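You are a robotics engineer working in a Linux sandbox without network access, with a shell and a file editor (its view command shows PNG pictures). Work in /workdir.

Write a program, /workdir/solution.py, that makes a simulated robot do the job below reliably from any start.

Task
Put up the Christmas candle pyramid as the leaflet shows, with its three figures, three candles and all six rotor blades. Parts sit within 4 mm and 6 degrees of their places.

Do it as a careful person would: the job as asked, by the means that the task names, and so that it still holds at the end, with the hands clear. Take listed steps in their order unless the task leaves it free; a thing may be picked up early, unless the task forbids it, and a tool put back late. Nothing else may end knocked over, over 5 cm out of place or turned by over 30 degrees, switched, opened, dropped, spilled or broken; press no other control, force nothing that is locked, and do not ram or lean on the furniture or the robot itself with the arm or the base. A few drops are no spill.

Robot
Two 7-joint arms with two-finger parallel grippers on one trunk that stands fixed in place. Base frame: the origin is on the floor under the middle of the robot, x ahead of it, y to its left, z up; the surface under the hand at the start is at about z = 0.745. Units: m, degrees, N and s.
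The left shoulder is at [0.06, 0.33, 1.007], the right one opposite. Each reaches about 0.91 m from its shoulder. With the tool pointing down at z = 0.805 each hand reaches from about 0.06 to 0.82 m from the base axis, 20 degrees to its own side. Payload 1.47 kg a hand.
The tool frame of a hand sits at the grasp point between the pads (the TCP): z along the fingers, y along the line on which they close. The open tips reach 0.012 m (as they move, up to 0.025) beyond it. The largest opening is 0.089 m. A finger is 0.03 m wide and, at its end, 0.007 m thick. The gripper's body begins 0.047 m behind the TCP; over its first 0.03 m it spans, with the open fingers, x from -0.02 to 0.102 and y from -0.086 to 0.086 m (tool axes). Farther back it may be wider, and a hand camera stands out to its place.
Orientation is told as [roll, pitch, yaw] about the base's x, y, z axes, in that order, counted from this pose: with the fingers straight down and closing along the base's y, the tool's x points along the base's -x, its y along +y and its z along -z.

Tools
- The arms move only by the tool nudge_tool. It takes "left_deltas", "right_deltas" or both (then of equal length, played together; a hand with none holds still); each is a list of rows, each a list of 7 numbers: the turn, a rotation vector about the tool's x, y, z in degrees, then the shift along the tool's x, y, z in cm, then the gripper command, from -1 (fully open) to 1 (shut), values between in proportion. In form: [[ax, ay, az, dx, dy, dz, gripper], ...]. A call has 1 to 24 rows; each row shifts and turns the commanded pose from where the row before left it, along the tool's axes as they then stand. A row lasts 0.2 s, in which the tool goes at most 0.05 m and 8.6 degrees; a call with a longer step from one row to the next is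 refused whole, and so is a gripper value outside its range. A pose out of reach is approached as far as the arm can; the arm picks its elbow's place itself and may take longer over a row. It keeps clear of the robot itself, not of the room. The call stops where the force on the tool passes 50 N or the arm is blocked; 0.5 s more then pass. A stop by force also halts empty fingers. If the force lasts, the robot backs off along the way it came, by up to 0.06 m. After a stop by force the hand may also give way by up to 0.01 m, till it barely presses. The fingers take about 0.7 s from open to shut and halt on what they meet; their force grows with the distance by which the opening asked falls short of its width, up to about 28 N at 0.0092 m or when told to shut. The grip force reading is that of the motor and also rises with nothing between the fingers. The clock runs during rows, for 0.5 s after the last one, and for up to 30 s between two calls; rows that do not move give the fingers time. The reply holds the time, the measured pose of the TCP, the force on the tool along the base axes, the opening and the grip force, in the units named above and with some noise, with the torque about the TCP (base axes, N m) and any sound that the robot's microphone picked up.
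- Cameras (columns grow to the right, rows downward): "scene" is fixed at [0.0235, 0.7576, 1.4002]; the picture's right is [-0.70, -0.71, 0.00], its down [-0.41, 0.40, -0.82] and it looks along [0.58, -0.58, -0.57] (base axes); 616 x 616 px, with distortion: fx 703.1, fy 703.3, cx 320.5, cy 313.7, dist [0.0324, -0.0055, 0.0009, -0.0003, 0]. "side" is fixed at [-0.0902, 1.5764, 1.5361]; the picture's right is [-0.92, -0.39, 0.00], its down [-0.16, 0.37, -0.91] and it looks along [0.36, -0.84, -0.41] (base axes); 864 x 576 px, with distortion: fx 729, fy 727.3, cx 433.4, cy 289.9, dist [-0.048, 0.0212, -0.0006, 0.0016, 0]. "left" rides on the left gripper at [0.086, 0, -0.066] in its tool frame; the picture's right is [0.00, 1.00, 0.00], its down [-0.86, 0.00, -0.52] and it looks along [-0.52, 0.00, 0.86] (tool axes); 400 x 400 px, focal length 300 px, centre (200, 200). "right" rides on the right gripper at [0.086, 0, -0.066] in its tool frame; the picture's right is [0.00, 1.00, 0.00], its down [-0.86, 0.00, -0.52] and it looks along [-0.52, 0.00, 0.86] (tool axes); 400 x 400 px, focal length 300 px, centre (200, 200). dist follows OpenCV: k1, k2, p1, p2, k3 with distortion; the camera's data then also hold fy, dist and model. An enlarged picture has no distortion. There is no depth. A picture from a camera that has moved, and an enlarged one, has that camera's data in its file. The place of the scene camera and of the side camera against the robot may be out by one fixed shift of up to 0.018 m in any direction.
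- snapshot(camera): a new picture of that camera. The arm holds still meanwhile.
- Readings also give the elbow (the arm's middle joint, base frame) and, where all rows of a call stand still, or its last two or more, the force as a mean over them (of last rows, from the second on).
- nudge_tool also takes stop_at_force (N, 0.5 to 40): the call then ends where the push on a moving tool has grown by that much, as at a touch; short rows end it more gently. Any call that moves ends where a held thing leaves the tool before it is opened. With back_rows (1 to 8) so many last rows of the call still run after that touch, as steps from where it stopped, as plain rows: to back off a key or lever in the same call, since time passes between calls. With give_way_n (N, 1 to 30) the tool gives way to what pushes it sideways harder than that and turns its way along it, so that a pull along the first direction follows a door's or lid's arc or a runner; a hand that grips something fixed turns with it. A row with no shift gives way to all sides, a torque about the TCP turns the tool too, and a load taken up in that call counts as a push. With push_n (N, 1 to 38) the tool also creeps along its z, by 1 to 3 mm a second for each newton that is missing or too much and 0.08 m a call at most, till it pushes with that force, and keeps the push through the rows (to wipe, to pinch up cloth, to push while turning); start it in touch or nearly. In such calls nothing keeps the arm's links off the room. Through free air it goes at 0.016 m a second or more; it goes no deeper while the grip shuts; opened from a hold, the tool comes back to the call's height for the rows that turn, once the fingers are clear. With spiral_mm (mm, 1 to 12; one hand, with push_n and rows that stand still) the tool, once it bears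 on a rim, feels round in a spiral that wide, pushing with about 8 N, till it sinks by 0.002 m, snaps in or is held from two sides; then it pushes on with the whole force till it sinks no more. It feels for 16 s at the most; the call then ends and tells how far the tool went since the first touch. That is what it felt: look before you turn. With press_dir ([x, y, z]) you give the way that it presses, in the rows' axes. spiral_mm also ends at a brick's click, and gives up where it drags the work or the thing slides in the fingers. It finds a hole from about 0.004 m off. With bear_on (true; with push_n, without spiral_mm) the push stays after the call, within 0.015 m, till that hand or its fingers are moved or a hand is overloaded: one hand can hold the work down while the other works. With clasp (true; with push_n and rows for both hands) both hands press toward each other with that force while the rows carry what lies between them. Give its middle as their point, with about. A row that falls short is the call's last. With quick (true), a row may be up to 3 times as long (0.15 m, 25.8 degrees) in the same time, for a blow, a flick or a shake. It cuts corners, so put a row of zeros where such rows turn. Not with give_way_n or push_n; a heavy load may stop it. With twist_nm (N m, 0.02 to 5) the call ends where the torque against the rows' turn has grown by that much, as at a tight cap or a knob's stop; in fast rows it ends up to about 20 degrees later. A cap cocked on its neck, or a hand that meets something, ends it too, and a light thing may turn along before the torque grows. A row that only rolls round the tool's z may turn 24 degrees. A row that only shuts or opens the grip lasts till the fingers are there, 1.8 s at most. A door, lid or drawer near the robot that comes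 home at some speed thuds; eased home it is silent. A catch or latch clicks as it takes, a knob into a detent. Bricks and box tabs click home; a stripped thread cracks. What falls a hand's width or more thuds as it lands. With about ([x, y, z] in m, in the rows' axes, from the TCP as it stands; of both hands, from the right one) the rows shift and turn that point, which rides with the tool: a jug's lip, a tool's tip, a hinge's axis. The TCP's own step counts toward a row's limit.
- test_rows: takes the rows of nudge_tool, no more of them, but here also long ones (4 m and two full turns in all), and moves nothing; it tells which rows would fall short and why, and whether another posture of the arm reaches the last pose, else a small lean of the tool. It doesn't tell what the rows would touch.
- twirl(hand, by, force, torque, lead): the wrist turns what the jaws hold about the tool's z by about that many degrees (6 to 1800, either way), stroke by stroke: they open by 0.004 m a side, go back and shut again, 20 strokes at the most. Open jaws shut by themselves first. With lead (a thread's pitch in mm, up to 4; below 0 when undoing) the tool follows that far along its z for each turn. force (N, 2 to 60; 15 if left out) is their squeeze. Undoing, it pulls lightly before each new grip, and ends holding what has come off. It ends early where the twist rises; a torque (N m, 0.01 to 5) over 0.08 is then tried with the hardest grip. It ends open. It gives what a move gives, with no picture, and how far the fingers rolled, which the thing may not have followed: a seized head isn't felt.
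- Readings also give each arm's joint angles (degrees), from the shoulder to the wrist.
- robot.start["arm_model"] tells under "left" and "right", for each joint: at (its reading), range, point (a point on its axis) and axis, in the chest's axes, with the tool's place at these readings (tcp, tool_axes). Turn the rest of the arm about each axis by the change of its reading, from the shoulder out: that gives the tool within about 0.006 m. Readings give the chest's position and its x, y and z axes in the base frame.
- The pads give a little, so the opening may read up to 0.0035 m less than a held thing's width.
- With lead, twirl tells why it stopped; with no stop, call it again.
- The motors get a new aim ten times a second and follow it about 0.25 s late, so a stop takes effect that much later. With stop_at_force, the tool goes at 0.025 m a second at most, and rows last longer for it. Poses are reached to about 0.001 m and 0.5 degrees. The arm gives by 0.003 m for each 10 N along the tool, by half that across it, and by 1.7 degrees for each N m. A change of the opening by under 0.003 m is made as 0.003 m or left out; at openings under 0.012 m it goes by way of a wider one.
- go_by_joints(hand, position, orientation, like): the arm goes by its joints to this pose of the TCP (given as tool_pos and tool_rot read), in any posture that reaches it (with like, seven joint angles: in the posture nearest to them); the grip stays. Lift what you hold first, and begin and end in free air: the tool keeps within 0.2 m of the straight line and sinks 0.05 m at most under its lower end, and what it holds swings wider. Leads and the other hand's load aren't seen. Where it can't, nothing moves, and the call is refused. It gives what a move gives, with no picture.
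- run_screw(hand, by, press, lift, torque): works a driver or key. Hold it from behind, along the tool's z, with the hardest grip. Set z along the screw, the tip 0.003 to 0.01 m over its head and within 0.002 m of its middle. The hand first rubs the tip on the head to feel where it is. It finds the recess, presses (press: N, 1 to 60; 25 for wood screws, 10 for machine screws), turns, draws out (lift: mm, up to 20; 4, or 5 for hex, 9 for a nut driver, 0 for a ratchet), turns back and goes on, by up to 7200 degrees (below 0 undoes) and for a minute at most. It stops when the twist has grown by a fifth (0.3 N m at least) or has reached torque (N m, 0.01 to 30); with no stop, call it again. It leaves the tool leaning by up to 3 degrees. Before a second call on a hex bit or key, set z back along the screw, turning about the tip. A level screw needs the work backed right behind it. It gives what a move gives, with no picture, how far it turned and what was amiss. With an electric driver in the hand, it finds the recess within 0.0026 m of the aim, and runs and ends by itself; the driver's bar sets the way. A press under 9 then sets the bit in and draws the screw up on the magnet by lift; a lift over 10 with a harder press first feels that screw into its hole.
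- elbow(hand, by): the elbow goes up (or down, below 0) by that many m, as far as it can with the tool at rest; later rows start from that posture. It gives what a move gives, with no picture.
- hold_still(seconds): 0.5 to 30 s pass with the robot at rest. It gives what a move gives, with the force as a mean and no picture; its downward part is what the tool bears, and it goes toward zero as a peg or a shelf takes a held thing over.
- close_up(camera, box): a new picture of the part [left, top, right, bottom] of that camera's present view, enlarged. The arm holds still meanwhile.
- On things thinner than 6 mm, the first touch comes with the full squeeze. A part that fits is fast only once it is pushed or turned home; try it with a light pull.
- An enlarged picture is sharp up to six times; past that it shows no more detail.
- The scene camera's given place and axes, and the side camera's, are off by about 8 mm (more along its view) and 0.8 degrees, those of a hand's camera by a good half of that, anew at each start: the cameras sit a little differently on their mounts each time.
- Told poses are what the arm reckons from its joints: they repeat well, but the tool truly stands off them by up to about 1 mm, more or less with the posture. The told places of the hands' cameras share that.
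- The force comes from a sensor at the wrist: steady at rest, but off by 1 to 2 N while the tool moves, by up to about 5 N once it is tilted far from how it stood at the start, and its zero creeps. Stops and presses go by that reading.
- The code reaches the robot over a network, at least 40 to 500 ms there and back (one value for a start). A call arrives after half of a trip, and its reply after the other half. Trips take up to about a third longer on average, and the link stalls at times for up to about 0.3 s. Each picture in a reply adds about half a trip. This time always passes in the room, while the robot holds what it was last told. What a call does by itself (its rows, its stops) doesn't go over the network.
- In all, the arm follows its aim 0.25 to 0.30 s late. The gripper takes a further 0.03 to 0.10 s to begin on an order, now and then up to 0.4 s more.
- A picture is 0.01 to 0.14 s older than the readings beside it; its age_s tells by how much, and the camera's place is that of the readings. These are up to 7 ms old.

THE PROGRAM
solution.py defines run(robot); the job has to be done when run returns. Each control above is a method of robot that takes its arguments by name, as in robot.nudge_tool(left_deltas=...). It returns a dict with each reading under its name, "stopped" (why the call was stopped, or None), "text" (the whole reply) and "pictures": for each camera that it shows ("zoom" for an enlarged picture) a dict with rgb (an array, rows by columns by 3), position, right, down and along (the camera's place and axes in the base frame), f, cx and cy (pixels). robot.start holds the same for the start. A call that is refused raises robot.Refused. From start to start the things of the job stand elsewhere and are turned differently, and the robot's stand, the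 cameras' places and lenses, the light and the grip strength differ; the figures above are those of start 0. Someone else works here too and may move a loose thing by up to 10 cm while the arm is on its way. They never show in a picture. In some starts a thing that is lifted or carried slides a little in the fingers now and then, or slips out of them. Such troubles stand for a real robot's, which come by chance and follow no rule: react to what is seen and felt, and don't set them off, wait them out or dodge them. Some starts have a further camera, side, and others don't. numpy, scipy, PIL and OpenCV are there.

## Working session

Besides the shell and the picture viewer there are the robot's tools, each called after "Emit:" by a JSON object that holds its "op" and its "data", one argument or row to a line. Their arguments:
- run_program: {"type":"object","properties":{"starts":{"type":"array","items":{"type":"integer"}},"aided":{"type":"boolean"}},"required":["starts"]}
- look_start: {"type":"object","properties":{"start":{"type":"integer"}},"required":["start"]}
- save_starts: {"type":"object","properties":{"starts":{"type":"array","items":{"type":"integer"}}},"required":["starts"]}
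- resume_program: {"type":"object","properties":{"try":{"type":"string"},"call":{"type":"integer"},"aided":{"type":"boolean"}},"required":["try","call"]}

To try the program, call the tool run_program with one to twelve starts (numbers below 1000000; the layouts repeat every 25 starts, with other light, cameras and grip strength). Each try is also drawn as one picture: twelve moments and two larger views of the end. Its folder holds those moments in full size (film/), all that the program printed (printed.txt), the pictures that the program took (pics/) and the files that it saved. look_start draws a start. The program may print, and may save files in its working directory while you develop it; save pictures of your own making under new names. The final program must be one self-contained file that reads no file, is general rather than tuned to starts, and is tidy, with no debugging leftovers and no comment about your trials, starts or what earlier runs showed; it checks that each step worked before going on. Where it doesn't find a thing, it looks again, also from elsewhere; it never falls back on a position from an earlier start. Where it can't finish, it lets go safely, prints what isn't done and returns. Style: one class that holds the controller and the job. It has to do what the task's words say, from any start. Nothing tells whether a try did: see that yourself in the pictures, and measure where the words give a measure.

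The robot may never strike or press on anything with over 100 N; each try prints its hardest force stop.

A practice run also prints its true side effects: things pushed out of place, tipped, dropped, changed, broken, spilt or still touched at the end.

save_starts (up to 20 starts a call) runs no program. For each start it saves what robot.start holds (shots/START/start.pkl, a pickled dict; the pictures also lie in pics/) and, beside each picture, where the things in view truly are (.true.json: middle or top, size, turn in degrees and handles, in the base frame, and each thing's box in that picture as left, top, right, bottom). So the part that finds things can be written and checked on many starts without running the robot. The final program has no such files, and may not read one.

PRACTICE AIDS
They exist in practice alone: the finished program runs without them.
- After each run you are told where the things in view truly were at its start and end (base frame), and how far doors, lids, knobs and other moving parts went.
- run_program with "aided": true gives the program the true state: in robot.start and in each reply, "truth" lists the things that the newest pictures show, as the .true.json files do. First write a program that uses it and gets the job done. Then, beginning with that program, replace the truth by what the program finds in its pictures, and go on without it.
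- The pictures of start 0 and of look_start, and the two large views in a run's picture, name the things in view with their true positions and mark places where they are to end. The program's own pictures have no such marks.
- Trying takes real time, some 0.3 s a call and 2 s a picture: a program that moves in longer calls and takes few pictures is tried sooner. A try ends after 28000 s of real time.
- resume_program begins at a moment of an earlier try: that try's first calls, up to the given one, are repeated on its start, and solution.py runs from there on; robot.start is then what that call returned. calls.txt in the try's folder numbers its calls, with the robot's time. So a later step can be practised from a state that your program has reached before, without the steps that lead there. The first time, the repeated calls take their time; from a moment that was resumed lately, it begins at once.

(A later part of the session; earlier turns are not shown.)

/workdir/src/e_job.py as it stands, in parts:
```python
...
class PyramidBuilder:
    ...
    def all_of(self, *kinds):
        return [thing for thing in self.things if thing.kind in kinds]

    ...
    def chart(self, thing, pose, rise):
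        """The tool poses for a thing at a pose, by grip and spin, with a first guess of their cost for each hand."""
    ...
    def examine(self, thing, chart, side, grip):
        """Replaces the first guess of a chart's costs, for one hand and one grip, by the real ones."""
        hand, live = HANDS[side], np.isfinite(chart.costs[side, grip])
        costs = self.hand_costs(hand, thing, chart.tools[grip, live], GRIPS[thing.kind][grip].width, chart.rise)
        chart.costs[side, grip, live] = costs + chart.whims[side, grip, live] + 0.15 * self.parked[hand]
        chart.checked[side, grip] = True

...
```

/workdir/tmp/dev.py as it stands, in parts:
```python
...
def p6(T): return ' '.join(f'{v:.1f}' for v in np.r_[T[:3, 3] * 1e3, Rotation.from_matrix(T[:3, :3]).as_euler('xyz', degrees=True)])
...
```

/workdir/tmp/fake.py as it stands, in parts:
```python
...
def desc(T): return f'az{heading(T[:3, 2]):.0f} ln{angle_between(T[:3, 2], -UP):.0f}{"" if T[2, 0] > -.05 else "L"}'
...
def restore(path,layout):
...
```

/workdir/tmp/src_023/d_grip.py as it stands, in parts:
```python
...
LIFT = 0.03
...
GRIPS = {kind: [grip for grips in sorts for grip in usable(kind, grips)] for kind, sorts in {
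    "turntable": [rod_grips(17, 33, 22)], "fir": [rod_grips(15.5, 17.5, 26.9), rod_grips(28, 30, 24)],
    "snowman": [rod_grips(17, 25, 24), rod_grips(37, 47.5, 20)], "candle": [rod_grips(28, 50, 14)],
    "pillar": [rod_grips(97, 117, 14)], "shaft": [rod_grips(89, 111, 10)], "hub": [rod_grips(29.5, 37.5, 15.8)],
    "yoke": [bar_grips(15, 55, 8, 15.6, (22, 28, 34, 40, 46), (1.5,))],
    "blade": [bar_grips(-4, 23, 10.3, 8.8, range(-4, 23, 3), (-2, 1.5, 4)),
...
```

```bash
cd /workdir; cat src/d_find.py; cat tmp/dev.py tmp/fake.py tmp/t3.py tmp/ed.py
```

```text
# ---------------------------------------------------------------- finding things

# Ranges of (redness, yellowness, brightness) against the table's wood, in logarithmic units.
COLOURS = {
    "pale": [(-0.25, -0.055), (-0.12, 0.35), (-0.7, 9)], "dark": [(0.065, 0.25), (-0.25, 0.05), (-9, -0.1)],
    "red": [(0.2, 9), (-9, 0.15), (-9, 9)], "green": [(-9, -0.35), (-0.04, 0.3), (-9, 9)],
    "blue": [(-0.2, 0.0), (-0.55, -0.25), (-9, 0.1)], "white": [(-0.07, 0.03), (-0.25, -0.12), (0.05, 9)],
    "black": [(-0.12, 0.03), (-0.35, -0.12), (-9, 0.1)], "brass": [(-9, 0.1), (0.25, 9), (-9, 9)],
    "steel": [(-0.2, 0.1), (-0.4, 0.1), (-9, 9)]}
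SIGHT_LINES = np.array([polar(np.sqrt(1 - z * z), 137.508 * i) + z * UP
                        for i, z in enumerate(np.linspace(-0.99, 0.99, 120))])
PROBES = 128
FIXTURES = ("plinth", "frame tray", "blade tray", "leaflet")
KIT = dict.fromkeys(FIXTURES, 1) | {"turntable": 1, "hub": 1, "yoke": 1, "blade": 6, "candle": 3, "fir": 2, "snowman": 1,
                                    "pillar": 3, "shaft": 1}
RODS = ("candle", "pillar", "shaft")
FIGURES = ("snowman", "fir")
# The merit from which a find counts as sure; small and pale things show less of themselves.
SURE = dict.fromkeys(KIT, 0.14) | {"yoke": 0.12, "candle": 0.09, "fir": 0.1, "snowman": 0.09, "pillar": 0.06, "shaft": 0.125}
# The share of its edges that pictures must confirm for a thing to be there.
SEEN = 0.42
# The trays' racks: what they can hold, and where.
RACKS = [("frame tray", ("pillar", "shaft"), [shift(0.1003, y, 0.007) for y in np.linspace(-0.09, 0.09, 4)]),
         ("blade tray", ("candle", *FIGURES), [shift(-0.104, y, 0.0065) for y in np.linspace(-0.1035, 0.1035, 6)]),
         ("blade tray", ("blade",), [shift(x, y, 0.0207) @ turn("z", -90) @ turn("y", 3) @ turn("x", -3)
                                     for x, y in product((-0.034, 0.032, 0.098), (-0.014, 0.108))])]
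# Turns after which a thing looks much the same, but is the other way round.
TWINS = {kind: shift(0, 0, 2 * height * MM) @ turn("x", 180)
         for kind, height in (("blade", 5.2), ("candle", 27), ("shaft", 56))}


def make_view(rgb, pose, f, centre, tool, gap):
    """A picture with its camera, and the fingers and their load that hide part of it."""
    return Record(rgb=rgb, tone=cv2.GaussianBlur(np.log(rgb.astype(np.float32) + 25), (0, 0), 0.7), pose=pose, f=f,
                  centre=centre, tool=tool, gap=gap, hand=[(FINGER, tool @ side) for side in finger_poses(gap)], load=[])


def tints(view):
    red, green, blue = np.moveaxis(view.tone, -1, 0)
    return np.dstack([red - green - 0.65 * (green - blue), green - blue, (red + green + blue) / 3])


def table_tint(views):
    """The colour of the table's wood as a camera renders it."""
    values = np.vstack([tints(view)[::3, ::3].reshape(-1, 3) for view in views])
    return np.median(values[(np.abs(values[:, 0] - 0.07) < 0.1) & (np.abs(values[:, 1] - 0.27) < 0.17)], 0)


def blank(mask, view, points):
    """Clears the part of a mask that the points enclose."""
    points = points[apply(inverse(view.pose), points)[:, 2] > 0.01]
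    if len(points):
        cv2.fillConvexPoly(mask, cv2.convexHull(project(view, points).astype(np.int32)), 0)


def study(view, wood):
    """Gives a view its maps: colours, edges by direction (coarse to fine), and what the hand leaves free."""
    tint = tints(view) - wood
    colours = [np.exp(-0.5 * np.sum(((tint - np.clip(tint, *np.transpose(ranges))) / [0.025, 0.05, 0.15]) ** 2, -1))
               for ranges in COLOURS.values()]
    right, down = (cv2.Sobel(view.tone, cv2.CV_32F, *order) / 4 for order in ((1, 0), (0, 1)))
    slopes = [norm(right * np.sin(angle) - down * np.cos(angle)) for angle in np.arange(8) * np.pi / 8]
    peak = cv2.dilate(np.max(slopes, 0), np.ones((3, 3), np.uint8)) + 1e-6
    edges = []
    for across, lengthwise in zip(slopes, np.roll(slopes, 4, 0)):
        strength = np.maximum(across - 1.5 * lengthwise, 0) ** 2
        edges.append((strength / (strength + 0.06 ** 2) * (across / peak) ** 3).astype(np.float32))
    levels = []
    for width in (4, 2, 1):
        wide = [cv2.GaussianBlur(cv2.dilate(e, np.ones((2 * width - 1,) * 2, np.uint8)), (0, 0), 0.6 * width)
                for e in edges]
        levels.append([e - 0.6 * cv2.GaussianBlur(e, (0, 0), 3 + 3 * width) for e in wide])
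    free = np.ones(view.rgb.shape[:2], np.uint8)
    knuckles = hand_balls(view.gap)[len(HAND_BALLS):].reshape(2, -1, 4)
    for (_, pose), balls in zip(view.hand, knuckles[::-1]):
        rims = (balls[:, None, :3] + 1.4 * balls[:, None, 3:] * SIGHT_LINES).reshape(-1, 3)
        for points in (apply(pose, FINGER_POINTS), apply(view.tool, rims)):
            blank(free, view, points)
    for shape, pose in view.load:
        blank(free, view, apply(pose, shape.skin))
    free = cv2.erode(free, np.ones((7, 7), np.uint8), borderValue=0)
    view.maps = Record(colours=np.float16(colours), edges=np.float16(levels), free=free)


def explain(view, thing):
    """Takes the edges and the face of a known thing out of the search for others."""
    if thing.kind == "leaflet":
        blank(view.maps.free, view, apply(thing.pose, thing.shape.edges[:, 0]))
    points, ways = visible_edges(view, thing.shape, thing.pose, (), 3000)
    pixels = project(view, points)
    bins = heading(project(view, points + MM * ways) - pixels) / 22.5
    height, width = view.maps.free.shape
    for direction in range(8):
        x, y = np.round(pixels[np.abs((bins - direction + 4) % 8 - 4) < 1.4]).astype(int).T
        away = np.ones((height, width), np.uint8)
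        away[y, x] = 0
        away = cv2.distanceTransform(away, cv2.DIST_L2, 3) - (3 if "tray" in thing.kind else 0)
        for level, reach in zip(view.maps.edges, (5, 3.5, 2.5)):
            level[direction][away < reach] = 0
    for colour in set(thing.shape.colours):
        pixels = project(view, apply(thing.pose, thing.shape.skin[thing.shape.colours == colour]))
        x, y = np.round(pixels[framed(view, pixels)]).astype(int).T
        face = np.zeros((height, width), np.uint8)
        face[y, x] = 1
        chances = view.maps.colours[list(COLOURS).index(colour)]
        np.minimum(chances, 1 - 0.65 * cv2.dilate(face, np.ones((7, 7), np.uint8)), chances, casting="unsafe")


def main_colour(shape):
    names, counts = np.unique(shape.colours, return_counts=True)
    return names[np.argmax(counts)]


def probes(shape, lines):
    """Test points for each sight line: just outside the outline, on the faces, and on the edges (in pairs)."""
    if not hasattr(shape, "probes"):
        shape.probes = np.full((len(SIGHT_LINES), 4, PROBES, 3), np.nan, np.float32)
        shape.labels = np.full((len(SIGHT_LINES), 2, PROBES), list(COLOURS).index(main_colour(shape)))
    luck, alone = np.random.default_rng(0), [(shape, np.eye(4))]
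    for line in np.unique(lines[np.isnan(shape.probes[lines, 0, 0, 0])]):
        way = SIGHT_LINES[line]
        eye, edges = shape.middle + 2 * way, shape.edges
        weight = norm(np.cross(edges[:, 1], way)) * ((edges[:, 2] @ way) * (edges[:, 3] @ way) <= 0)
        edges = edges[luck.choice(len(edges), 3 * PROBES, p=weight / weight.sum())]
        halo = edges[:, 0] + unit(np.cross(edges[:, 1], way)) * luck.choice([-5 * MM, 5 * MM], (len(edges), 1))
        halo = halo[~hidden(halo - 2 * shape.radius * unit(eye - halo), eye, alone)]
        edges = edges[~hidden(edges[:, 0], eye, alone)]
        faces = luck.choice(len(shape.skin), 6 * PROBES)
        faces = faces[luck.random(len(faces)) < shape.distance(shape.skin[faces] + 1.5 * MM * way) / (1.5 * MM) + 0.02]
        faces = np.resize(faces[~hidden(shape.skin[faces], eye, alone)], PROBES)
        shape.probes[line] = [np.resize(points, (PROBES, 3))
                              for points in (halo, shape.skin[faces], edges[:, 0], edges[:, 0] + MM * edges[:, 1])]
        shape.labels[line, 1] = [list(COLOURS).index(colour) for colour in shape.colours[faces]]
    return shape.probes, shape.labels


def likeness(shape, poses, views, level):
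    """How well the views show the shape at each of the poses, by its outline and its colours."""
    count = PROBES >> (2 - level)
    sums, seen = np.zeros((2, len(poses), 3))
    middles = apply(poses, shape.middle[None])[:, 0]
    for view in views:
        sights, (height, width) = view.pose[:3, 3] - middles, view.maps.free.shape
        shown = np.flatnonzero(framed(view, project(view, middles), -view.f * shape.radius / norm(sights)[:, None]))
        for batch in np.array_split(shown, len(shown) // 3000 + 1):
            lines = np.argmax(np.sum(poses[batch, :3, :3] * sights[batch, :, None], 1) @ SIGHT_LINES.T, 1)
            points, labels = probes(shape, lines)
            points = apply(np.float32(inverse(view.pose) @ poses[batch]), points[lines, :, :count].reshape(-1, 4 * count, 3))
            scale = float(view.f) / np.maximum(points[..., 2], MM)
            x, y = (np.reshape(points[..., i] * scale + float(view.centre[i]), (-1, 4, count)) for i in (0, 1))
            way = (np.arctan2(y[:, 3] - y[:, 2], x[:, 3] - x[:, 2]) * (8 / np.pi) + 8.5).astype(np.int32) & 7
            spot = (np.clip(y[:, :3] + 0.5, 0, height - 1).astype(np.int32) * width
                    + np.clip(x[:, :3] + 0.5, 0, width - 1).astype(np.int32))
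            free = view.maps.free.take(spot)
            values = np.hstack([view.maps.colours.take(labels[lines, :, :count] * (height * width) + spot[:, :2]),
                                view.maps.edges[level].take(way[:, None] * (height * width) + spot[:, 2:])])
            sums[batch] += np.mean(np.float32(values) * free, 2)
            seen[batch] += np.mean(free, 2)
    halo, colour, edge = (sums / (seen + [0.01, 0.25, 0.25])).T
    return (edge + 0.06) * (colour + 0.25) * (1 - 0.7 * halo)


def region(centre, reach, ceiling=0.035, fallen=False):
    """Where to search: how far from a centre, how high above the table, and whether things may lie any way."""
    return Record(centre=centre, reach=reach, ceiling=ceiling, fallen=fallen)


def resting_turns(kind, count, fallen, luck):
    """Random ways in which a thing of that kind may stand or lie."""
    roll, pitch, lies = np.zeros(count), np.zeros(count), luck.random(count) < 0.6
    if kind == "blade":
        roll[lies] = luck.choice([-32, -32, -32, 148, 58, -122], lies.sum()) + luck.normal(0, 12, lies.sum())
        pitch[lies] = luck.uniform(-8, 14, lies.sum())
    elif kind in FIGURES:
        pitch[lies] = luck.uniform(60, 115, lies.sum())
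    elif kind in RODS:
        pitch[lies] = luck.normal(90, 6, lies.sum())
    elif kind not in FIXTURES:
        pitch[lies] = (135 if kind == "hub" else 25) * luck.random(lies.sum()) ** 3
    poses = np.tile(np.eye(4), (count, 1, 1))
    poses[:, :3, :3] = Rotation.from_euler("xyz", np.c_[roll, pitch, luck.uniform(0, 360, count)], degrees=True).as_matrix()
    if fallen and kind not in FIXTURES:
        poses[::2, :3, :3] = Rotation.from_quat(luck.normal(size=(len(poses[::2]), 4))).as_matrix()
    return poses


def plausibility(kind, poses):
    """A factor that marks down the tilts at which a thing seldom comes to rest."""
    tilt = angle_between(poses[..., :3, 2], UP)
    if kind == "blade":
        return np.where(tilt < 100, 1.0, 0.8)
    lying = (kind in FIGURES + RODS) & (tilt > 58) & (tilt < 120)
    return np.where((tilt < 9) | lying, 1.0, 0.65)


def lowest(shape, poses):
    """How far above the table the shape's lowest point is at each pose."""
    if not hasattr(shape, "hull"):
        shape.hull = shape.skin[np.unique(np.argmax(shape.skin @ np.vstack([SIGHT_LINES, -UP]).T, 0))]
    return (poses[..., 2, :3] @ shape.hull.T).min(-1) + poses[..., 2, 3] - TABLE


def first_poses(kind, views, count, where, luck):
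    """Resting poses that put a point of the thing on a pixel of its colour, near an edge."""
    shape, poses = SHAPES[kind], resting_turns(kind, count, where.fallen, luck)
    colour = main_colour(shape)
    weights = []
    for view in views:
        chance = np.float32(view.maps.colours[list(COLOURS).index(colour)]) ** 3
        # A patch far larger than the thing gets no more guesses than a patch of its size.
        size = int(4 * shape.radius * view.f / (view.pose[2, 3] - TABLE))
        weights.append(chance * view.maps.free * np.clip(np.float32(view.maps.edges[0]).max(0), 0.01, 0.3)
                       / (0.05 + cv2.blur(chance, (size, size))))
    weights = np.array(weights, float) + 1e-9
    index, y, x = np.unravel_index(luck.choice(weights.size, count, p=weights.ravel() / weights.sum()), weights.shape)
    heights = where.ceiling * luck.random(count) ** (1.5 if where.fallen else 3)
    poses[:, 2, 3] = (kind not in FIXTURES) * heights - lowest(shape, poses)
    points = apply(poses, luck.choice(shape.skin[shape.colours == colour], (count, 1)))[:, 0]
    for i, view in enumerate(views):
        mine, eye = index == i, view.pose[:3, 3]
        rays = np.c_[(np.c_[x[mine], y[mine]] - view.centre) / view.f, np.ones(mine.sum())] @ view.pose[:3, :3].T
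        poses[mine, :3, 3] += eye + rays * (points[mine, 2:] - eye[2]) / np.minimum(rays[:, 2:], -0.05) - points[mine]
    return poses


def candidates(kind, views, where, luck):
    """The likeliest poses of things of one kind in a region, bred from random guesses."""
    shape = SHAPES[kind]
    poses = first_poses(kind, views, 120000 if where.fallen else 30000, where, luck)
    tilts = 0.0 if kind in FIXTURES else 1.0
    for scatter, level, kept, brood in ((8, 0, 400, 16), (5, 0, 200, 24), (3.5, 0, 120, 30), (2.5, 1, 80, 40),
                                        (1.8, 1, 50, 50), (1.2, 1, 40, 60), (0.8, 2, 30, 60), (0, 2, 30, 0)):
        middles = apply(poses, shape.middle[None])[:, 0]
        lift = lowest(shape, poses)
        ahead = (norm(middles[:, :2]) > 0.36) & (middles[:, :2] @ unit(where.centre[:2]) > 0.22)
        near = np.flatnonzero(ahead & (norm((middles - where.centre)[:, :2]) < where.reach)
                              & (lift > -4 * MM) & (lift < where.ceiling))
        poses, middles = poses[near], middles[near]
        scores = likeness(shape, poses, views, level) * plausibility(kind, poses)
        order = np.argsort(-scores)[:40 * kept]
        niches = np.c_[middles[order, :2] / (8 * MM + 0.1 * shape.radius), 1.6 * poses[order, :3, 2]]
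        if kind == "blade" or kind in FIXTURES:
            niches = np.c_[niches, 1.6 * poses[order, :2, 0]]
        best = order[np.sort(np.unique(np.round(niches), axis=0, return_index=True)[1])[:kept]]
        if not brood or not len(best):
            return poses[best]
        parents, pivots = np.repeat(poses[best], brood, 0), np.repeat(middles[best], brood, 0)
        steps = luck.normal(0, scatter * MM, (len(parents), 6)) * luck.uniform(0.3, 1.2, (len(parents), 1))
        steps *= [1, 1, 0.2 + 0.6 * tilts, tilts, tilts, 1]
        turns = Rotation.from_rotvec(steps[:, 3:] * 1.5 / shape.radius).as_matrix()
        parents[:, :3, :3] = turns @ parents[:, :3, :3]
        parents[:, :3, 3] = (turns @ (parents[:, :3, 3] - pivots)[..., None])[..., 0] + pivots + steps[:, :3]
        poses = np.vstack([poses[best], parents])


def overlap(shape, pose, things):
    """The share of a shape's surface that lies on or inside other things."""
    points = apply(pose, shape.skin[::len(shape.skin) // 300 + 1])
    return np.mean(clearance(dots(points)[:, None], things, 0.01, table=False) < 1.0 * MM)


def appraise(kind, pose, views, known):
    """The thing that the views show near a guessed pose, with the merit of the find."""
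    shape, tilts = SHAPES[kind], 0.2 if kind in FIXTURES else 4
    sights = [(view, shape, np.eye(4)) for view in views
              if framed(view, project(view, apply(pose, shape.middle)), -view.f * shape.radius / 0.4)]
    pose, support = fit(sights, pose, (2, 2, 3, tilts, tilts, 3),
                        others=[(thing.shape, thing.pose) for thing in known if thing.kind not in FIXTURES])
    return Record(kind=kind, shape=shape, pose=pose, parent=None, seat=None, failures=0, moves=0, spins=0, presses=0,
                  merit=support * likeness(shape, pose[None], views, 2)[0] * plausibility(kind, pose))


def detect(kind, views, where, known, count, luck):
    """About count things of one kind that the views show apart from the known ones, the clearest first."""
    shape, found, tried = SHAPES[kind], [], []
    for pose in candidates(kind, views, where, luck):
        if len(tried) < 3 + 2 * count and overlap(shape, pose, known + tried) < 0.45:
            tried.append(appraise(kind, pose, views, known))
    tried.sort(key=lambda thing: -thing.merit)
    if kind in TWINS:
        tried += [appraise(kind, thing.pose @ TWINS[kind], views, known) for thing in tried[:count + 1]]
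    for thing in sorted(tried, key=lambda thing: -thing.merit):
        borne = clearance(dots(apply(thing.pose, shape.skin)), known) < 12 * MM or lowest(shape, thing.pose) < 0.035
        if borne and overlap(shape, thing.pose, known + found) < 0.45 and lowest(shape, thing.pose) > -5 * MM:
            found.append(thing)
    return found


def in_racks(wanted, views, known):
    """Things of the wanted kinds that the views show in the racks of the known trays, the clearest first."""
    found = []
    for (holder, kinds, places), tray_seen in product(RACKS, known):
        for kind, place in product([kind for kind in kinds if kind in wanted], places if tray_seen.kind == holder else ()):
            thing = appraise(kind, tray_seen.pose @ place, views, known)
            off = inverse(tray_seen.pose @ place) @ thing.pose
            if thing.merit > 0.6 * SURE[kind] and norm(off[:3, 3]) < 6 * MM and angle_between(off[:3, 2], UP) < 8:
                found.append(thing)
    return sorted(found, key=lambda thing: -thing.merit)


# ======================================================== development only
import pickle, time, traceback, base64, zlib
TRACE = open('trace.txt', 'w'); PICS = []; FITS = []; T0 = time.time(); CALLS = [0]; B = [None]; TRUTH = {}
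def p6(T): return ' '.join(f'{v:.1f}' for v in np.r_[T[:3, 3] * 1e3, Rotation.from_matrix(T[:3, :3]).as_euler('xyz', degrees=True)])
def log(*a): print(f'[{CALLS[0]} {time.time() - T0:.0f}s c{time.process_time():.0f}]', *a, file=TRACE, flush=True)
class Proxy:
    def __init__(s, r): s.r = r; s.start = r.start; s.Refused = r.Refused
    def __getattr__(s, n):
        def call(**k):
            CALLS[0] += 1
            try: out = getattr(s.r, n)(**k)
            except s.Refused as e: CALLS[0] -= 1; log('   REFUSED', n, str(e)[:300], {a: np.round(v, 3).tolist() for a, v in k.items() if a in ('position', 'orientation', 'like')}); raise
            if out.get('stopped'): log('   stop', n, str(out['stopped'])[:70], [out[h + '_ft_force'] for h in HANDS if h + '_deltas' in k or k.get('hand') == h])
            if 'truth' in out and out['pictures']: TRUTH[CALLS[0]] = out['truth']
            heard = [l for l in out['text'].split('\n') if any(w in l for w in ('heard', 'sound', 'thud', 'click', 'crack'))]
            if heard: log('   SOUND', heard)
            return out
        return call
NAMES = {id(s): k for k, s in SHAPES.items()}; NAMES[id(FINGER)] = 'finger'
_fit = fit; QUIET = [0]
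def fit(sights, pose, spread, frame=None, others=(), search=True):
    out, sup = _fit(sights, pose, spread, frame, others, search)
    if sights and not QUIET[0] and hasattr(sights[0][0], 'n') and (NAMES[id(sights[0][1])] != 'finger' or len(sights) == 2):
        d = out @ inverse(pose); m = apply(pose @ sights[0][2], sights[0][1].middle)
        log(f'  fit#{len(FITS)}', NAMES[id(sights[0][1])], 'p', sorted({v.n for v, _, _ in sights}), f'sup {sup:.2f} by', ((apply(d, m) - m) * 1e3).round(1), Rotation.from_matrix(d[:3, :3]).as_rotvec(degrees=True).round(1), '->', p6(out))
        FITS.append(dict(sights=[(v.n, NAMES[id(s)], o) for v, s, o in sights], start=pose, pose=out, spread=spread, frame=frame, others=[(NAMES[id(s)], p) for s, p in others if id(s) in NAMES], poses={v.n: v.pose for v, _, _ in sights}))
    return out, sup
def brief(ts): return [(t.kind[:7], round(float(t.merit), 2), *(t.pose[:3, 3] * 1e3).round().astype(int).tolist(), round(tilt(t.pose))) for t in ts]
def quiet(f, tell):
    def g(*a):
        QUIET[0] += 1
        try: out = f(*a)
        finally: QUIET[0] -= 1
        if not QUIET[0]: tell(out, *a)
        return out
    return g
detect = quiet(detect, lambda o, kind, views, *a: log('  detect', kind, [v.n for v in views][::max(1, len(views) - 1)], [b[1:] for b in brief(o[:a[2] + 1])]))
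in_racks = quiet(in_racks, lambda o, *a: log('  racks', brief(o)))
appraise = quiet(appraise, lambda o, *a: log('  appraise', brief([o])))
def wrap(name, before=None, after=None):
    if not hasattr(PyramidBuilder, name): return
    old = getattr(PyramidBuilder, name)
    def new(s, *a, **k):
        if before: before(s, *a, **k)
        try: out = old(s, *a, **k)
        except Setback as e:
            if not hasattr(e, 'told'): e.told = 1; log('SETBACK in', name, ':', e)
            raise
        if after: after(s, out, *a, **k)
        return out
    setattr(PyramidBuilder, name, new)
def keep(s, v, hand, *a):
    v.n = len(PICS); PICS.append(dict(jpg=cv2.imencode('.png', v.rgb)[1], pose=v.pose, f=v.f, centre=v.centre, tool=v.tool, gap=v.gap, hand=hand, call=CALLS[0], load=(s.held[hand].kind, s.held[hand].in_hand.copy()) if s.held[hand] else None))
wrap('picture', after=keep)
wrap('calibrate', after=lambda s, o, h: log('calibrate', h, round(o[1], 2), p6(o[0])))
def desc(T): return f'az{heading(T[:3, 2]):.0f} lean{angle_between(T[:3, 2], -UP):.0f}{"" if T[2, 0] > -.05 else " camlow"}'
wrap('take', before=lambda s, p: log('TAKE', p.thing.kind, p6(p.thing.pose), p.hand, f'cost {p.cost:.1f} w{p.width * 1e3:.0f}', desc(p.thing.pose @ p.grip), '' if p.stop is None else 'STOP ' + p6(p.stop)), after=lambda s, o, p: log('  lifted gap', s.gap(p.hand), 'F', s.force(p.hand)))
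def off(s, h, g): return p6(inverse(g) @ s.load_pose(h))
wrap('insert', before=lambda s, h, g: log('  insert', desc(s.tool(h)), 'seat', p6(g), 'from', off(s, h, g), 'F', s.force(h)), after=lambda s, o, h, g: log('  inserted', o, off(s, h, g), 'F', s.force(h)))
wrap('spin', before=lambda s, p, a: log('SPIN', a, p.hand, f'cost {p.cost:.1f}', desc(p.thing.pose @ p.grip)), after=lambda s, o, p, a: log('  spun', p6(p.thing.pose)))
wrap('lift', after=lambda s, o, h, idle: log('  dF', (s.force(h) - idle).round(1)))
wrap('let_go', before=lambda s, h, w: log('  letgo gap', s.gap(h), 'F', s.force(h)))
wrap('check_grip', after=lambda s, o, v: o or log('  SLID?'))
wrap('measure_grip', before=lambda s, vs: setattr(s.held[vs[0].side], 'was', s.held[vs[0].side].gripped), after=lambda s, o, vs: log('  MEASURED', len(vs), p6(inverse(s.held[vs[0].side].was) @ s.held[vs[0].side].gripped)))
_slide = PyramidBuilder.slide; PECKS = []
def slide(s, h, way, step=10 * MM, touch=None):
    o = _slide(s, h, way, step, touch)
    if touch in (3.5, 7) and s.held[h] and GOAL: PECKS.append((inverse(GOAL[0]) @ s.load_pose(h))[:3, 3].dot(1e3 * np.eye(3)).round(1).tolist())
    return o
PyramidBuilder.slide = slide; GOAL = []
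wrap('insert', before=lambda s, h, g: (GOAL.insert(0, g), PECKS.clear()), after=lambda s, o, h, g: log('  pecks', PECKS))
wrap('put_down', before=lambda s, h: log('PUTDOWN', s.held[h].kind))
wrap('verify', after=lambda s, o, h, t, *a: log('  VERIFIED', t.kind, t.parent is not None))
wrap('enter', after=lambda s, o, t, v: any(t is x for x in s.things) and log('  ENTER', brief([t]), 'seated' if t.parent else ''))
wrap('check_rotor', before=lambda s: log('CHECK ROTOR'), after=lambda s, o: log('  rotor', p6(s.all_of('hub')[0].pose), [p6(inverse(s.all_of('hub')[0].pose @ t.seat) @ t.pose) for t in s.all_of('blade') if t.parent]))
wrap('check_assembly', before=lambda s: log('CHECK ASSEMBLY'))
wrap('press_home', before=lambda s, p: log('PRESS', p.thing.kind))
wrap('search', before=lambda s: log('SEARCH', s.missing(), len(s.clues)))
wrap('lose', before=lambda s, t: log('LOSE', t.kind))
wrap('look_again', before=lambda s, t: log('LOOK AGAIN', t.kind))
for n in ('place', 'move', 'swing', 'nudge', 'outlook', 'fetch', 'check_load'): wrap(n)
def state_of(b):
    ix = {id(t): i for i, t in enumerate(b.things)}
    d = {k: v for k, v in b.__dict__.items() if k not in ('robot', 'state', 'things', 'held', 'busy_with', 'phantoms') and not callable(v)}
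    d['things'] = [{**{k: v for k, v in t.__dict__.items() if k != 'shape'}, 'parent': ix.get(id(t.parent))} for t in b.things]
    d['held'] = {h: ix.get(id(t)) for h, t in b.held.items()}; d['calls'] = CALLS[0]
    return d
def checkpoint(b, tag=''):
    pickle.dump(state_of(b), open(f'ck{CALLS[0]}.pkl', 'wb')); dump(b) if len(PICS) > getattr(dump, 'n', 0) + 25 else None
def dump(b):
    dump.n = len(PICS); pickle.dump(dict(pics=PICS, fits=FITS, state=state_of(b), truth=TRUTH), open('log.pkl', 'wb'))
def restore(robot, d):
    b = PyramidBuilder.__new__(PyramidBuilder)
    CALLS[0] = d.pop('calls'); b.__dict__.update(d); b.robot = robot; b.state = robot.start; b.busy_with = None; b.finished = False; b.phantoms = []; b.final_checks = 0
    b.things = [Record(shape=SHAPES[t['kind']], **t) for t in d['things']]
    for t in b.things: t.spins = getattr(t, 'spins', 0); t.presses = getattr(t, 'presses', 0); t.parent = None if t.parent is None else b.things[t.parent]
    b.held = {h: None if i is None else b.things[i] for h, i in d['held'].items()}
    return b
STEPS = [0]; SETBACKS = []
class Enough(Exception): pass
def before_step(s):
    checkpoint(s); STEPS[0] += 1
    if len(SETBACKS) >= MOST_SETBACKS or time.time() - T0 > MOST_TIME or DONE(s): raise Enough()
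wrap('advance', before=before_step)
wrap('recover', before=lambda s: SETBACKS.append(1))
MOST_SETBACKS = 10; MOST_TIME = 6500; DONE = lambda s: False
def run(robot):
    robot = Proxy(robot)
    b = B[0] = restore(robot, pickle.loads(zlib.decompress(base64.b64decode(RESUME)))) if RESUME else PyramidBuilder(robot)
    if RESUME: b.get_ready = lambda: None
    try: main(b)
    except Enough: log('ENOUGH'); print('dev stop')
    except BaseException: log(traceback.format_exc()); print(traceback.format_exc()[-300:])
    finally: dump(b); log('end')
exec(open('/workdir/tmp/o.py').read())
def desc(T): return f'az{heading(T[:3, 2]):.0f} ln{angle_between(T[:3, 2], -UP):.0f}{"" if T[2, 0] > -.05 else "L"}'
class Fake:
    class Refused(Exception): pass
    def __init__(s,layout):
        s.start=pickle.load(open(f'/workdir/shots/{layout%25}/start.pkl','rb')); s.arms={h:arm_chain(s.start,h) for h in HANDS}
        s.q={h:np.radians(s.start[h+'_joint angles']) for h in HANDS}; s.gap=dict.fromkeys(HANDS,WIDEST); s.n=0; s.talk=False; s.width=None; s.hops=[]
    def pose(s,h): return forward(s.arms[h],s.q[h][None])[0][0]
    def reply(s,stopped=None):
        s.n+=1; d={'stopped':stopped}
        for h in HANDS:
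            T=s.pose(h); d|={h+'_tool_pos':T[:3,3],h+'_tool_rot':Rotation.from_matrix((T@TOOL_DOWN)[:3,:3]).as_euler('xyz',degrees=True),h+'_joint angles':np.degrees(s.q[h]),h+'_finger_gap':s.gap[h],h+'_ft_force':[0,0,0]}
        return d
    def nudge_tool(s,**k):
        h=[h for h in HANDS if h+'_deltas' in k][0]; T=s.pose(h); rows=np.array(k[h+'_deltas'])
        for r in rows: T=T@screw(np.r_[r[3:6]/100,np.radians(r[:3])])
        s.gap[h]=(1-rows[-1,6])/2*WIDEST if rows[-1,6]<1 else s.width
        if np.abs(rows[:,:6]).max()>0:
            arm=s.arms[h]; wide=Record(**{**arm.__dict__,'low':arm.low-0.09,'high':arm.high+0.09}); q,c=solve(wide,T,s.q[h])
            if np.isinf(c[0]): print('   SHORT',h,p6(T).round(),np.degrees(s.q[h]).round()); return s.reply('short')
            s.q[h]=q[0]
        return s.reply()
    def go_by_joints(s,hand,position,orientation,like):
        s.hops.append((hand,s.q[hand],np.radians(like),s.q[HANDS[hand=='left']]))
        if s.talk: print('  hop',s.n+1,hand,np.degrees(s.q[hand]).round(),'->',np.round(like),(np.array(position)*1e3).round())
        s.q[hand]=np.radians(like); return s.reply()
def restore(path,layout):
    d=pickle.load(open(path,'rb')); r=Fake(layout); b=PyramidBuilder(r); r.n=d.pop('calls'); b.__dict__.update(d)
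    b.things=[Record(shape=SHAPES[t['kind']],**t) for t in d['things']]
    for t in b.things: t.spins=getattr(t,'spins',0); t.presses=getattr(t,'presses',0); t.parent=None if t.parent is None else b.things[t.parent]
    b.held={h:None if i is None else b.things[i] for h,i in d['held'].items()}
    for h in HANDS:
        r.q[h]=solve(b.arms[h],b.aim[h])[0][0]; r.gap[h]=b.held[h].width if b.held[h] else b.opening[h]
    r.n-=1; b.state=r.reply(); return r,b
exec(open('tmp/fake.py').read()); exec(open('tmp/show.py').read().split("if __name__")[0].split('\n',1)[1])
for run,ck,lay,sets in (('023_start64',637,64,([136,137,138],[140,141,142],[0,1,2],[3,4,5])),):
    L=load(run)
    for ns in sets:
        r,b=restore(f'runs/{run}/ck{ck}.pkl',lay); b.held=dict.fromkeys(HANDS)
        views=[vw(L,n+(8 if n<8 else 0)) for n in ns]
        for t in b.all_of('frame tray','blade tray'):
            e=sum(len(visible_edges(v,t.shape,t.pose,b.surroundings(t),200)[0]) for v in views); p=t.pose
            print(ns,t.kind,e,round(b.locate(t,views,(3,3,1,.2,.2,1.5)),2),p6(inverse(p)@t.pose))
import re
def sub(path, old, new):
    s=open(path).read(); assert s.count(old)==1,(old[:80],s.count(old)); open(path,'w').write(s.replace(old,new))
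def method(name, new, path='/workdir/src/e_job.py'):
    """replace a method (new may hold several); empty removes it"""
    s=open(path).read(); m=re.search(r'^    def '+name+r'\(.*?(?=^    def |^    # -----|^\n\ndef |\Z)',s,re.S|re.M); assert m,name
    open(path,'w').write(s[:m.start()]+(new.strip('\n')+'\n'+('' if s[m.end():].startswith('\n\ndef ') else '\n') if new else '')+s[m.end():])
J='/workdir/src/e_job.py'
```

```bash
cd /workdir; cat tmp/m1.py; cat tmp/tv.sh; cat tmp/show.py; cat tmp/look.py; cat tmp/hist.py; cat tmp/ih.py; ls runs/026_start41 | head -80; tail -60 runs/026_start41/trace.txt | cut -c1-220
```

```text
def main(b):
    b.run()
#!/bin/bash
# tv.sh RUN from to [pattern to drop]
awk -v a=$2 -v b=$3 '{n=substr($1,2)+0; if(n>=a&&n<=b) print}' /workdir/runs/$1/trace.txt | grep -v "${4:-zzzz}" | sed -E 's/^\[([0-9]+) [0-9]+s c[0-9]+\] +/\1 /; s/stop nudge_tool stopped in (row [0-9]+) \([a-z]+ hand\): the force on the tool changed by[a-z ]*/touch \1 /; s/ +/ /g' | cut -c1-${W:-170}
exec(open('/workdir/tmp/o.py').read())
SH=dict(SHAPES,finger=FINGER)
def load(run): return pickle.load(open(glob.glob(f'/workdir/runs/{run}/log.pkl')[0],'rb'))
def vw(L,n):
    d=L['pics'][n]; v=make_view(cv2.imdecode(d['jpg'],1),d['pose'],d['f'],d['centre'],d['tool'],d['gap']); v.n=n; v.side=d['hand']; v.load=[(SH[d['load'][0]],v.tool@d['load'][1])] if d['load'] else []; v.held=d['load'] and d['load'][0]; return v
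def showfit(L,k,scale=1.5,which=-1):
    F=L['fits'][k]; n=sorted({s[0] for s in F['sights']})[which]; v=vw(L,n); v.pose=F.get('poses',{}).get(n,v.pose)
    if v.held==F['sights'][0][1]: v.load=[]
    im=cv2.resize(v.rgb[...,::-1],None,fx=scale,fy=scale,interpolation=cv2.INTER_CUBIC)
    for m,s,o in F['sights']:
        if m==n:
            p,w=visible_edges(v,SH[s],F['pose']@o,[(SH[a],b) for a,b in F['others']],500)
            for u in (project(v,p)+.5)*scale-.5: cv2.circle(im,tuple(np.round(u*8).astype(int).tolist()),5,(255,255,0),-1,cv2.LINE_AA,3)
    cv2.putText(im,f'#{k} p{n}',(4,16),0,.55,(0,255,255),2); return im
if __name__=='__main__':
    L=load(sys.argv[1]); sc=float(sys.argv[3])
    ims=[cv2.resize(vw(L,int(a[1:])).rgb[...,::-1],None,fx=sc,fy=sc) if a[0]=='p' else showfit(L,int(a),sc) for a in sys.argv[4:]]
    cv2.imwrite('/workdir/tmp/a.png',mont(ims,int(sys.argv[2])))
exec(open('tmp/show.py').read().split("if __name__")[0])
# look.py RUN x y z half scale pics...: crops round a point from those pictures that show it
L=load(sys.argv[1]); P=np.array(list(map(float,sys.argv[2:5]))); half=float(sys.argv[5]); a,b=map(int,sys.argv[6:8]); ims=[]
for n in range(a,min(b,len(L['pics']))):
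    v=vw(L,n); u=project(v,P); d=apply(inverse(v.pose),P)[2]
    if d>0.03 and framed(v,u,0):
        s=half*v.f/d; M=np.array([[120/s,0,120-u[0]*120/s],[0,120/s,120-u[1]*120/s]])
        im=cv2.warpAffine(v.rgb[...,::-1],M,(240,240),flags=cv2.INTER_CUBIC); cv2.putText(im,f'p{n} {v.side[0]} {u.round()}',(4,16),0,.5,(0,255,255),1); ims.append(im)
cv2.imwrite('tmp/a.png',mont(ims[:18],6)); print(len(ims))
import sys,pickle
L=pickle.load(open(f'/workdir/runs/{sys.argv[1]}/log.pkl','rb')); last=None
a,b=(int(sys.argv[3]),int(sys.argv[4])) if len(sys.argv)>3 else (0,9999)
seen=[]
for c,t in sorted(L['truth'].items()):
    for x in t:
        if sys.argv[2] in x['name']:
            k=(tuple(x['centre']),x['tilt'])
            if not any(max(abs(u-v) for u,v in zip(k[0],s[0]))<0.0025 and abs(k[1]-s[1])<3 for s in seen[-8:]):
                seen.append(k)
                if a<=c<=b: print(c,'p',[i for i,p in enumerate(L['pics']) if p['call']==c],x['centre'],'yaw',x['yaw'],'tilt',x['tilt'])
exec(open('tmp/show.py').read().split("if __name__")[0]); exec(open('tmp/tr.py').read())
# true centre of the held thing in the tool frame against the estimate
MID={'turntable':17,'fir':30,'snowman':29,'candle':27.4,'pillar':63.5,'shaft':61.7,'hub':23.5}
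for run in sys.argv[1:]:
    L=load(run); last=None; line=''
    for n,d in enumerate(L['pics']):
        if not d['load'] or d['call'] not in L['truth']: continue
        kind,ih=d['load']; est=apply(d['tool']@ih, np.array([0,0,MID[kind]*MM]) if kind in MID else SHAPES[kind].middle)
        ts=[t for t in L['truth'][d['call']] if NAME.get(t['name'])==kind and norm(np.array(t['centre'])-est)<0.03]
        if last is None or n>last+1: print(line); line=f'{run[-2:]} p{n} {kind[:5]}:'
        last=n
        if ts: line+=f" {((np.array(ts[0]['centre'])-est)@d['tool'][:3,:3]*1e3).round(1)} t{ts[0]['tilt']}/{tilt(d['tool']@ih):.0f}"
        else: line+=' -'
    print(line)
calls.txt
ck1001.pkl
ck1014.pkl
ck124.pkl
ck138.pkl
ck154.pkl
ck170.pkl
ck196.pkl
ck211.pkl
ck234.pkl
ck250.pkl
ck269.pkl
ck28.pkl
ck284.pkl
ck309.pkl
ck325.pkl
ck343.pkl
ck358.pkl
ck376.pkl
ck389.pkl
ck413.pkl
ck426.pkl
ck449.pkl
ck462.pkl
ck480.pkl
ck494.pkl
ck506.pkl
ck529.pkl
ck542.pkl
ck557.pkl
ck572.pkl
ck598.pkl
ck648.pkl
ck714.pkl
ck793.pkl
ck807.pkl
ck833.pkl
ck84.pkl
ck849.pkl
ck871.pkl
ck883.pkl
ck899.pkl
ck913.pkl
ck936.pkl
ck949.pkl
ck962.pkl
ck975.pkl
ck98.pkl
ck988.pkl
film
film.png
log.pkl
pics
printed.txt
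solution.py
trace.txt
[917 2672s c291]   fit#518 hub p [167] sup 0.69 by [-0.8 -1.3  0.9] [ 1.5 -0.4  0.1] -> 574.2 13.8 890.2 -7.2 -0.6 142.1
[917 2672s c291]   fit#519 hub p [167] sup 0.16 by [-0.8 -1.6 -0.3] [0.2 0.2 1.6] -> 574.7 12.3 888.9 -5.8 -0.2 163.6
[917 2673s c292]   fit#520 hub p [167] sup 0.18 by [-0.1  1.2 -0.2] [-1.  -2.7  1.7] -> 577.6 14.2 889.0 -4.6 2.6 -176.2
[917 2673s c292]   fit#521 hub p [167] sup 0.56 by [-5.9  0.1  1.5] [ 0.7 -5.  -0.2] -> 574.0 13.8 890.7 -4.5 4.8 -158.1
[917 2674s c292]   fit#522 hub p [167] sup 0.69 by [ 0.1 -0.1 -0. ] [-0.1 -0.1 -0. ] -> 574.2 13.8 890.2 -7.3 -0.6 142.1
[918 2689s c293]   fit#523 blade p [168] sup 0.70 by [-0.1  0.1  0. ] [ 1.5  0.6 -1. ] -> 535.8 44.0 952.4 5.3 -6.5 20.7
[918 2689s c293]   fit#524 blade p [168] sup 0.71 by [-0.2  0.2 -2.7] [ 3.3 -3.1 -1.2] -> 536.2 44.6 946.5 5.7 -10.6 20.4
[924 2713s c294]   fit#525 hub p [167, 169] sup 0.71 by [-0.3 -0.2 -0.2] [-0.1 -0.6  0. ] -> 574.2 13.6 890.0 -7.6 -0.0 142.2
[928 2723s c294]   fit#526 blade p [170] sup 0.71 by [-0.7  0.7 -0.1] [ 1.3  0.7 -0.5] -> 588.5 17.0 924.5 3.8 -6.4 22.5
[928 2723s c294]   fit#527 blade p [170] sup 0.70 by [-1.3  0.4  1. ] [ 1.5  1.3 -0.6] -> 587.8 16.8 925.9 4.2 -5.9 22.4
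[928 2723s c294]   fit#528 hub p [167, 169, 170] sup 0.70 by [ 0. -0.  0.] [0. 0. 0.] -> 574.2 13.6 890.0 -7.6 -0.0 142.2
[929 2727s c294]   insert az24 lean61 seat 589.6 18.8 905.9 3.8 -6.5 22.0 from -0.0 0.1 14.6 -0.0 0.2 0.1 F [-0.6  0.  -0.5]
[932 2741s c294]    stop nudge_tool stopped in row 16 (right hand): the force on the tool changed by as mu [[-0.6, 0.0, 0.5]]
[933 2750s c294]    stop nudge_tool stopped in row 8 (right hand): the force on the tool changed by as muc [[-0.6, -0.1, 1.2]]
[933 2750s c294]   inserted True -0.0 -0.1 1.9 -0.0 0.2 0.1 F [-0.6 -0.1  1.2]
[933 2750s c294]   pecks [[-0.9, -0.4, 2.2], [-0.0, -0.1, 1.9]]
[933 2750s c294]   letgo gap 0.0088 F [-0.6 -0.1  1.2]
[936 2762s c295]   fit#529 hub p [171] sup 0.26 by [-1.4 -0.5  0.1] [ 1.   1.8 -4.8] -> 571.0 17.5 890.0 -5.6 -0.7 77.4
[936 2762s c296]   fit#530 hub p [171] sup 0.16 by [ 0.4  0.1 -0.2] [ 0.9  1.  -0.6] -> 573.0 16.8 889.8 -6.8 -1.1 101.6
[936 2763s c296]   fit#531 hub p [171] sup 0.16 by [ 0.8 -0.7 -0.6] [1.7 0.3 1.3] -> 573.9 14.9 889.5 -8.2 -1.7 123.5
[936 2763s c297]   fit#532 hub p [171] sup 0.60 by [ 0.8 -0.7  1.1] [ 0.9  1.  -0.5] -> 574.5 13.2 891.1 -7.6 -1.4 141.7
[936 2764s c297]   fit#533 hub p [171] sup 0.15 by [ 2.5 -0.7  0.4] [ 0.4 -0.4  1.1] -> 577.9 12.2 890.4 -8.0 0.2 163.3
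[936 2764s c297]   fit#534 hub p [171] sup 0.13 by [ 1.   2.5 -0.5] [ 2.4 -0.7  3.7] -> 577.8 15.8 889.7 -9.9 0.9 -174.1
[936 2764s c298]   fit#535 hub p [171] sup 0.45 by [-6.3  0.8  1. ] [-0.6 -6.3 -0.6] -> 574.6 13.0 891.0 -4.7 5.6 -158.2
[936 2765s c298]   fit#536 hub p [171] sup 0.42 by [ 1.  -4.8  0.8] [ 3.7 -0.6 -0.9] -> 575.7 12.8 890.1 -5.1 -6.6 81.4
[936 2765s c298]   fit#537 hub p [171] sup 0.18 by [0.2 3.4 0.7] [-2.4  1.  -1.7] -> 574.6 17.6 889.8 -3.6 -0.7 100.5
[936 2765s c299]   fit#538 hub p [171] sup 0.18 by [-1.1 -1.1  0.3] [ 2.7 -0.9  3.9] -> 574.4 14.4 889.6 -7.3 -4.5 126.4
[936 2766s c299]   fit#539 hub p [171] sup 0.59 by [-2.9 -1.1  1.7] [ 1.2 -2.7 -0.7] -> 574.5 13.3 891.0 -7.6 -1.5 141.7
[936 2766s c300]   fit#540 hub p [171] sup 0.17 by [ 0.4 -0.9  0.2] [ 2.8 -0.5  0. ] -> 577.8 13.8 889.5 -7.8 -3.2 162.5
[936 2767s c300]   fit#541 hub p [171] sup 0.13 by [0.3 0.  1.4] [ 2.5 -2.4  3.3] -> 579.4 14.8 890.7 -7.3 -0.3 -174.3
[936 2767s c301]   fit#542 hub p [171] sup 0.45 by [-7.3 -2.2 -0.3] [ 5.1 -5.4 -0.2] -> 574.0 14.2 889.1 -7.6 4.1 -157.9
[936 2768s c301]   fit#543 hub p [171] sup 0.59 by [0.1 0.1 0. ] [ 0.1 -0.3 -0. ] -> 574.7 13.4 890.2 -7.9 -1.3 141.7
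[936 2768s c301]   fit#544 blade p [171] sup 0.83 by [0.1 0.1 0.5] [-1.7  0.6 -0.3] -> 590.5 18.4 907.4 3.7 -1.1 21.4
[936 2768s c301]   VERIFIED blade True
[936 2770s c304] LOOK AGAIN blade
[949 2818s c306]   fit#545 blade p [172, 173] sup 0.87 by [-1.8  0.3  1.4] [-0.6  1.5 -0.7] -> 799.4 -195.8 759.0 -23.4 8.2 91.0
[949 2818s c306]   fit#546 blade p [172, 173] sup 0.86 by [ 0.6  0.3 -0. ] [ 0.7 -0.2  0.3] -> 800.2 -195.5 756.9 -23.6 7.5 91.3
[949 2818s c306] SETBACK in fetch : no grip suits the blade
[949 2821s c309] LOOK AGAIN blade
[962 2862s c311]   fit#547 blade p [174, 175] sup 0.88 by [-0.5 -0.1  1.5] [-0.8 -0.1 -0.4] -> 799.4 -195.6 759.0 -23.7 8.3 90.9
[962 2863s c311]   fit#548 blade p [174, 175] sup 0.87 by [ 0.6  0.2 -0. ] [ 0.7 -0.1  0.3] -> 800.2 -195.4 757.1 -23.9 7.6 91.2
[962 2863s c311] SETBACK in fetch : no grip suits the blade
[962 2865s c313] LOOK AGAIN blade
[975 2899s c315]   fit#549 blade p [176, 177] sup 0.86 by [-0.9 -0.2  2.1] [-0.8  0.6 -0.5] -> 798.9 -195.6 759.8 -23.2 8.5 90.8
[975 2899s c315]   fit#550 blade p [176, 177] sup 0.87 by [0.8 0.3 0. ] [ 0.7 -0.6  0.5] -> 800.1 -195.3 757.4 -23.8 7.8 91.2
[975 2899s c315] SETBACK in fetch : no grip suits the blade
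[975 2903s c319] LOOK AGAIN blade
[988 2944s c320]   fit#551 blade p [178, 179] sup 0.87 by [-0.8 -0.5  1.9] [-0.9  0.3 -0.5] -> 799.0 -195.7 760.0 -23.5 8.6 90.8
[988 2944s c320]   fit#552 blade p [178, 179] sup 0.86 by [ 0.7  0.3 -0. ] [ 0.8 -0.2  0.4] -> 800.0 -195.5 757.5 -23.7 7.8 91.1
[988 2944s c320] SETBACK in fetch : no grip suits the blade
[988 2947s c323] LOOK AGAIN blade
[1001 2985s c325]   fit#553 blade p [180, 181] sup 0.86 by [-0.7 -0.3  1.5] [-0.7  0.2 -0.3] -> 799.0 -195.7 759.5 -23.5 8.5 90.8
[1001 2985s c325]   fit#554 blade p [180, 181] sup 0.86 by [ 0.6  0.3 -0. ] [ 0.7 -0.3  0.4] -> 800.0 -195.4 757.4 -23.8 7.8 91.1
[1001 2985s c325] SETBACK in fetch : no grip suits the blade
[1001 2988s c328] LOOK AGAIN blade
[1014 3023s c329]   fit#555 blade p [182, 183] sup 0.86 by [-0.4 -0.5  1.6] [-0.6  0.3 -0.3] -> 799.4 -196.0 759.4 -23.5 8.4 90.9
[1014 3023s c329]   fit#556 blade p [182, 183] sup 0.86 by [ 0.7  0.3 -0. ] [ 0.7 -0.3  0.3] -> 800.3 -195.7 757.2 -23.8 7.6 91.2
[1014 3023s c330] SETBACK in fetch : no grip suits the blade
[1017 3033s c330] ENOUGH
[1017 3033s c330] end
```

```bash
cd /workdir; python3 tmp/show.py 026_start41 2 1.5 p172 p173 546 p174; cat > tmp/t4.py <<'E'
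exec(open('tmp/fake.py').read())
import time
r,b=restore('runs/026_start41/ck936.pkl',41)
for t in b.things: print(t.kind,p6(t.pose),t.parent is not None)
bl=[t for t in b.all_of('blade') if not t.parent][0]
st=b.chart(bl,bl.pose,LIFT)
print(np.isfinite(st.costs).sum((1,2)), len(GRIPS['blade']))
for side in (0,1):
    for g in np.flatnonzero(np.isfinite(st.costs[side]).any(1)):
        c0=st.costs[side,g].min(); b.examine(bl,st,side,g)
        print(side,g,round(c0,2),st.costs[side,g].round(2),GRIPS['blade'][g].exact,desc(st.tools[g,0]))
E
OMP_NUM_THREADS=1 python3 tmp/t4.py
```

```text
plinth [ 577.29   16.58  744.97    0.16    0.23 -167.32] False
frame tray [652.17 275.09 744.56   0.05   0.12  -0.02] False
blade tray [ 650.96 -274.62  745.58    0.33   -0.04   -0.03] False
leaflet [888.01  -3.88 746.86  -0.03  -0.02   3.84] False
blade [571.14  -6.1  902.71   3.48  11.85 -97.84] True
blade [ 557.1     5.33  901.63   -4.61    9.85 -158.89] True
blade [590.46  18.42 907.37   3.67  -1.06  21.44] True
fir [593.98  43.41 765.77   0.07  -0.44 -46.91] True
shaft [574.28  15.37 776.7    0.16   0.44  -1.7 ] True
fir [592.13 -11.98 766.02  -0.4   -0.18  28.06] True
candle [600.13  90.12 762.94  -0.02  -0.28 -17.34] True
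pillar [641.65  31.08 751.24  -0.02  -0.28 -17.22] True
pillar [557.62 -46.42 751.    -0.02  -0.28 -17.39] True
pillar [532.52  65.1  750.68  -0.09  -0.26  -2.29] True
turntable [577.08  16.23 762.8    0.26   0.36 178.09] True
hub [574.74  13.39 890.18  -7.89  -1.28 141.72] True
yoke [576.73  16.8  867.97  -0.12   0.25 132.65] True
blade [559.79  23.27 905.4   -7.07   3.29 141.44] True
blade [588.11   0.61 905.31   8.77   6.22 -37.88] True
blade [ 801.67 -196.07  757.24  -24.93    7.61   91.51] False
candle [ 502.09   -0.3   762.67    0.28   -0.02 -107.43] True
candle [629.41 -39.99 763.31   0.05  -0.27 -32.24] True
snowman [545.08  17.32 765.6   -0.16  -0.41 -16.82] True
[ 0 32] 424
1 0 1.79 [inf] True az-53 ln41L
1 1 1.97 [inf] True az-53 ln41L
1 13 1.71 [inf] True az-41 ln33L
1 14 1.87 [inf] True az-41 ln33L
1 16 1.87 [inf] True az-41 ln33L
1 19 1.87 [inf] True az-41 ln33L
1 22 1.87 [inf] True az-41 ln33L
1 45 1.54 [inf] True az66 ln43
1 46 1.63 [inf] True az66 ln43
1 48 1.74 [inf] True az66 ln43
1 50 1.92 [inf] True az66 ln43
1 55 1.67 [inf] True az73 ln51
1 56 1.64 [inf] True az73 ln51
1 58 1.7 [inf] True az73 ln51
1 60 1.63 [inf] True az73 ln51
1 62 1.54 [inf] True az73 ln51
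1 64 1.64 [inf] True az73 ln51
1 66 1.78 [inf] True az73 ln51
1 73 1.44 [inf] True az-25 ln28
1 75 1.48 [inf] True az-25 ln28
1 78 1.64 [inf] True az-25 ln28
1 81 1.64 [inf] True az-25 ln28
1 84 1.64 [inf] True az-25 ln28
1 87 1.64 [inf] True az-25 ln28
1 90 1.64 [inf] True az-25 ln28
1 93 1.72 [inf] True az-41 ln33
1 94 1.89 [inf] True az-41 ln33
1 96 1.89 [inf] True az-41 ln33
1 99 1.89 [inf] True az-41 ln33
1 102 1.89 [inf] True az-41 ln33
1 113 1.82 [inf] True az-53 ln41
1 114 2.0 [inf] True az-53 ln41
```

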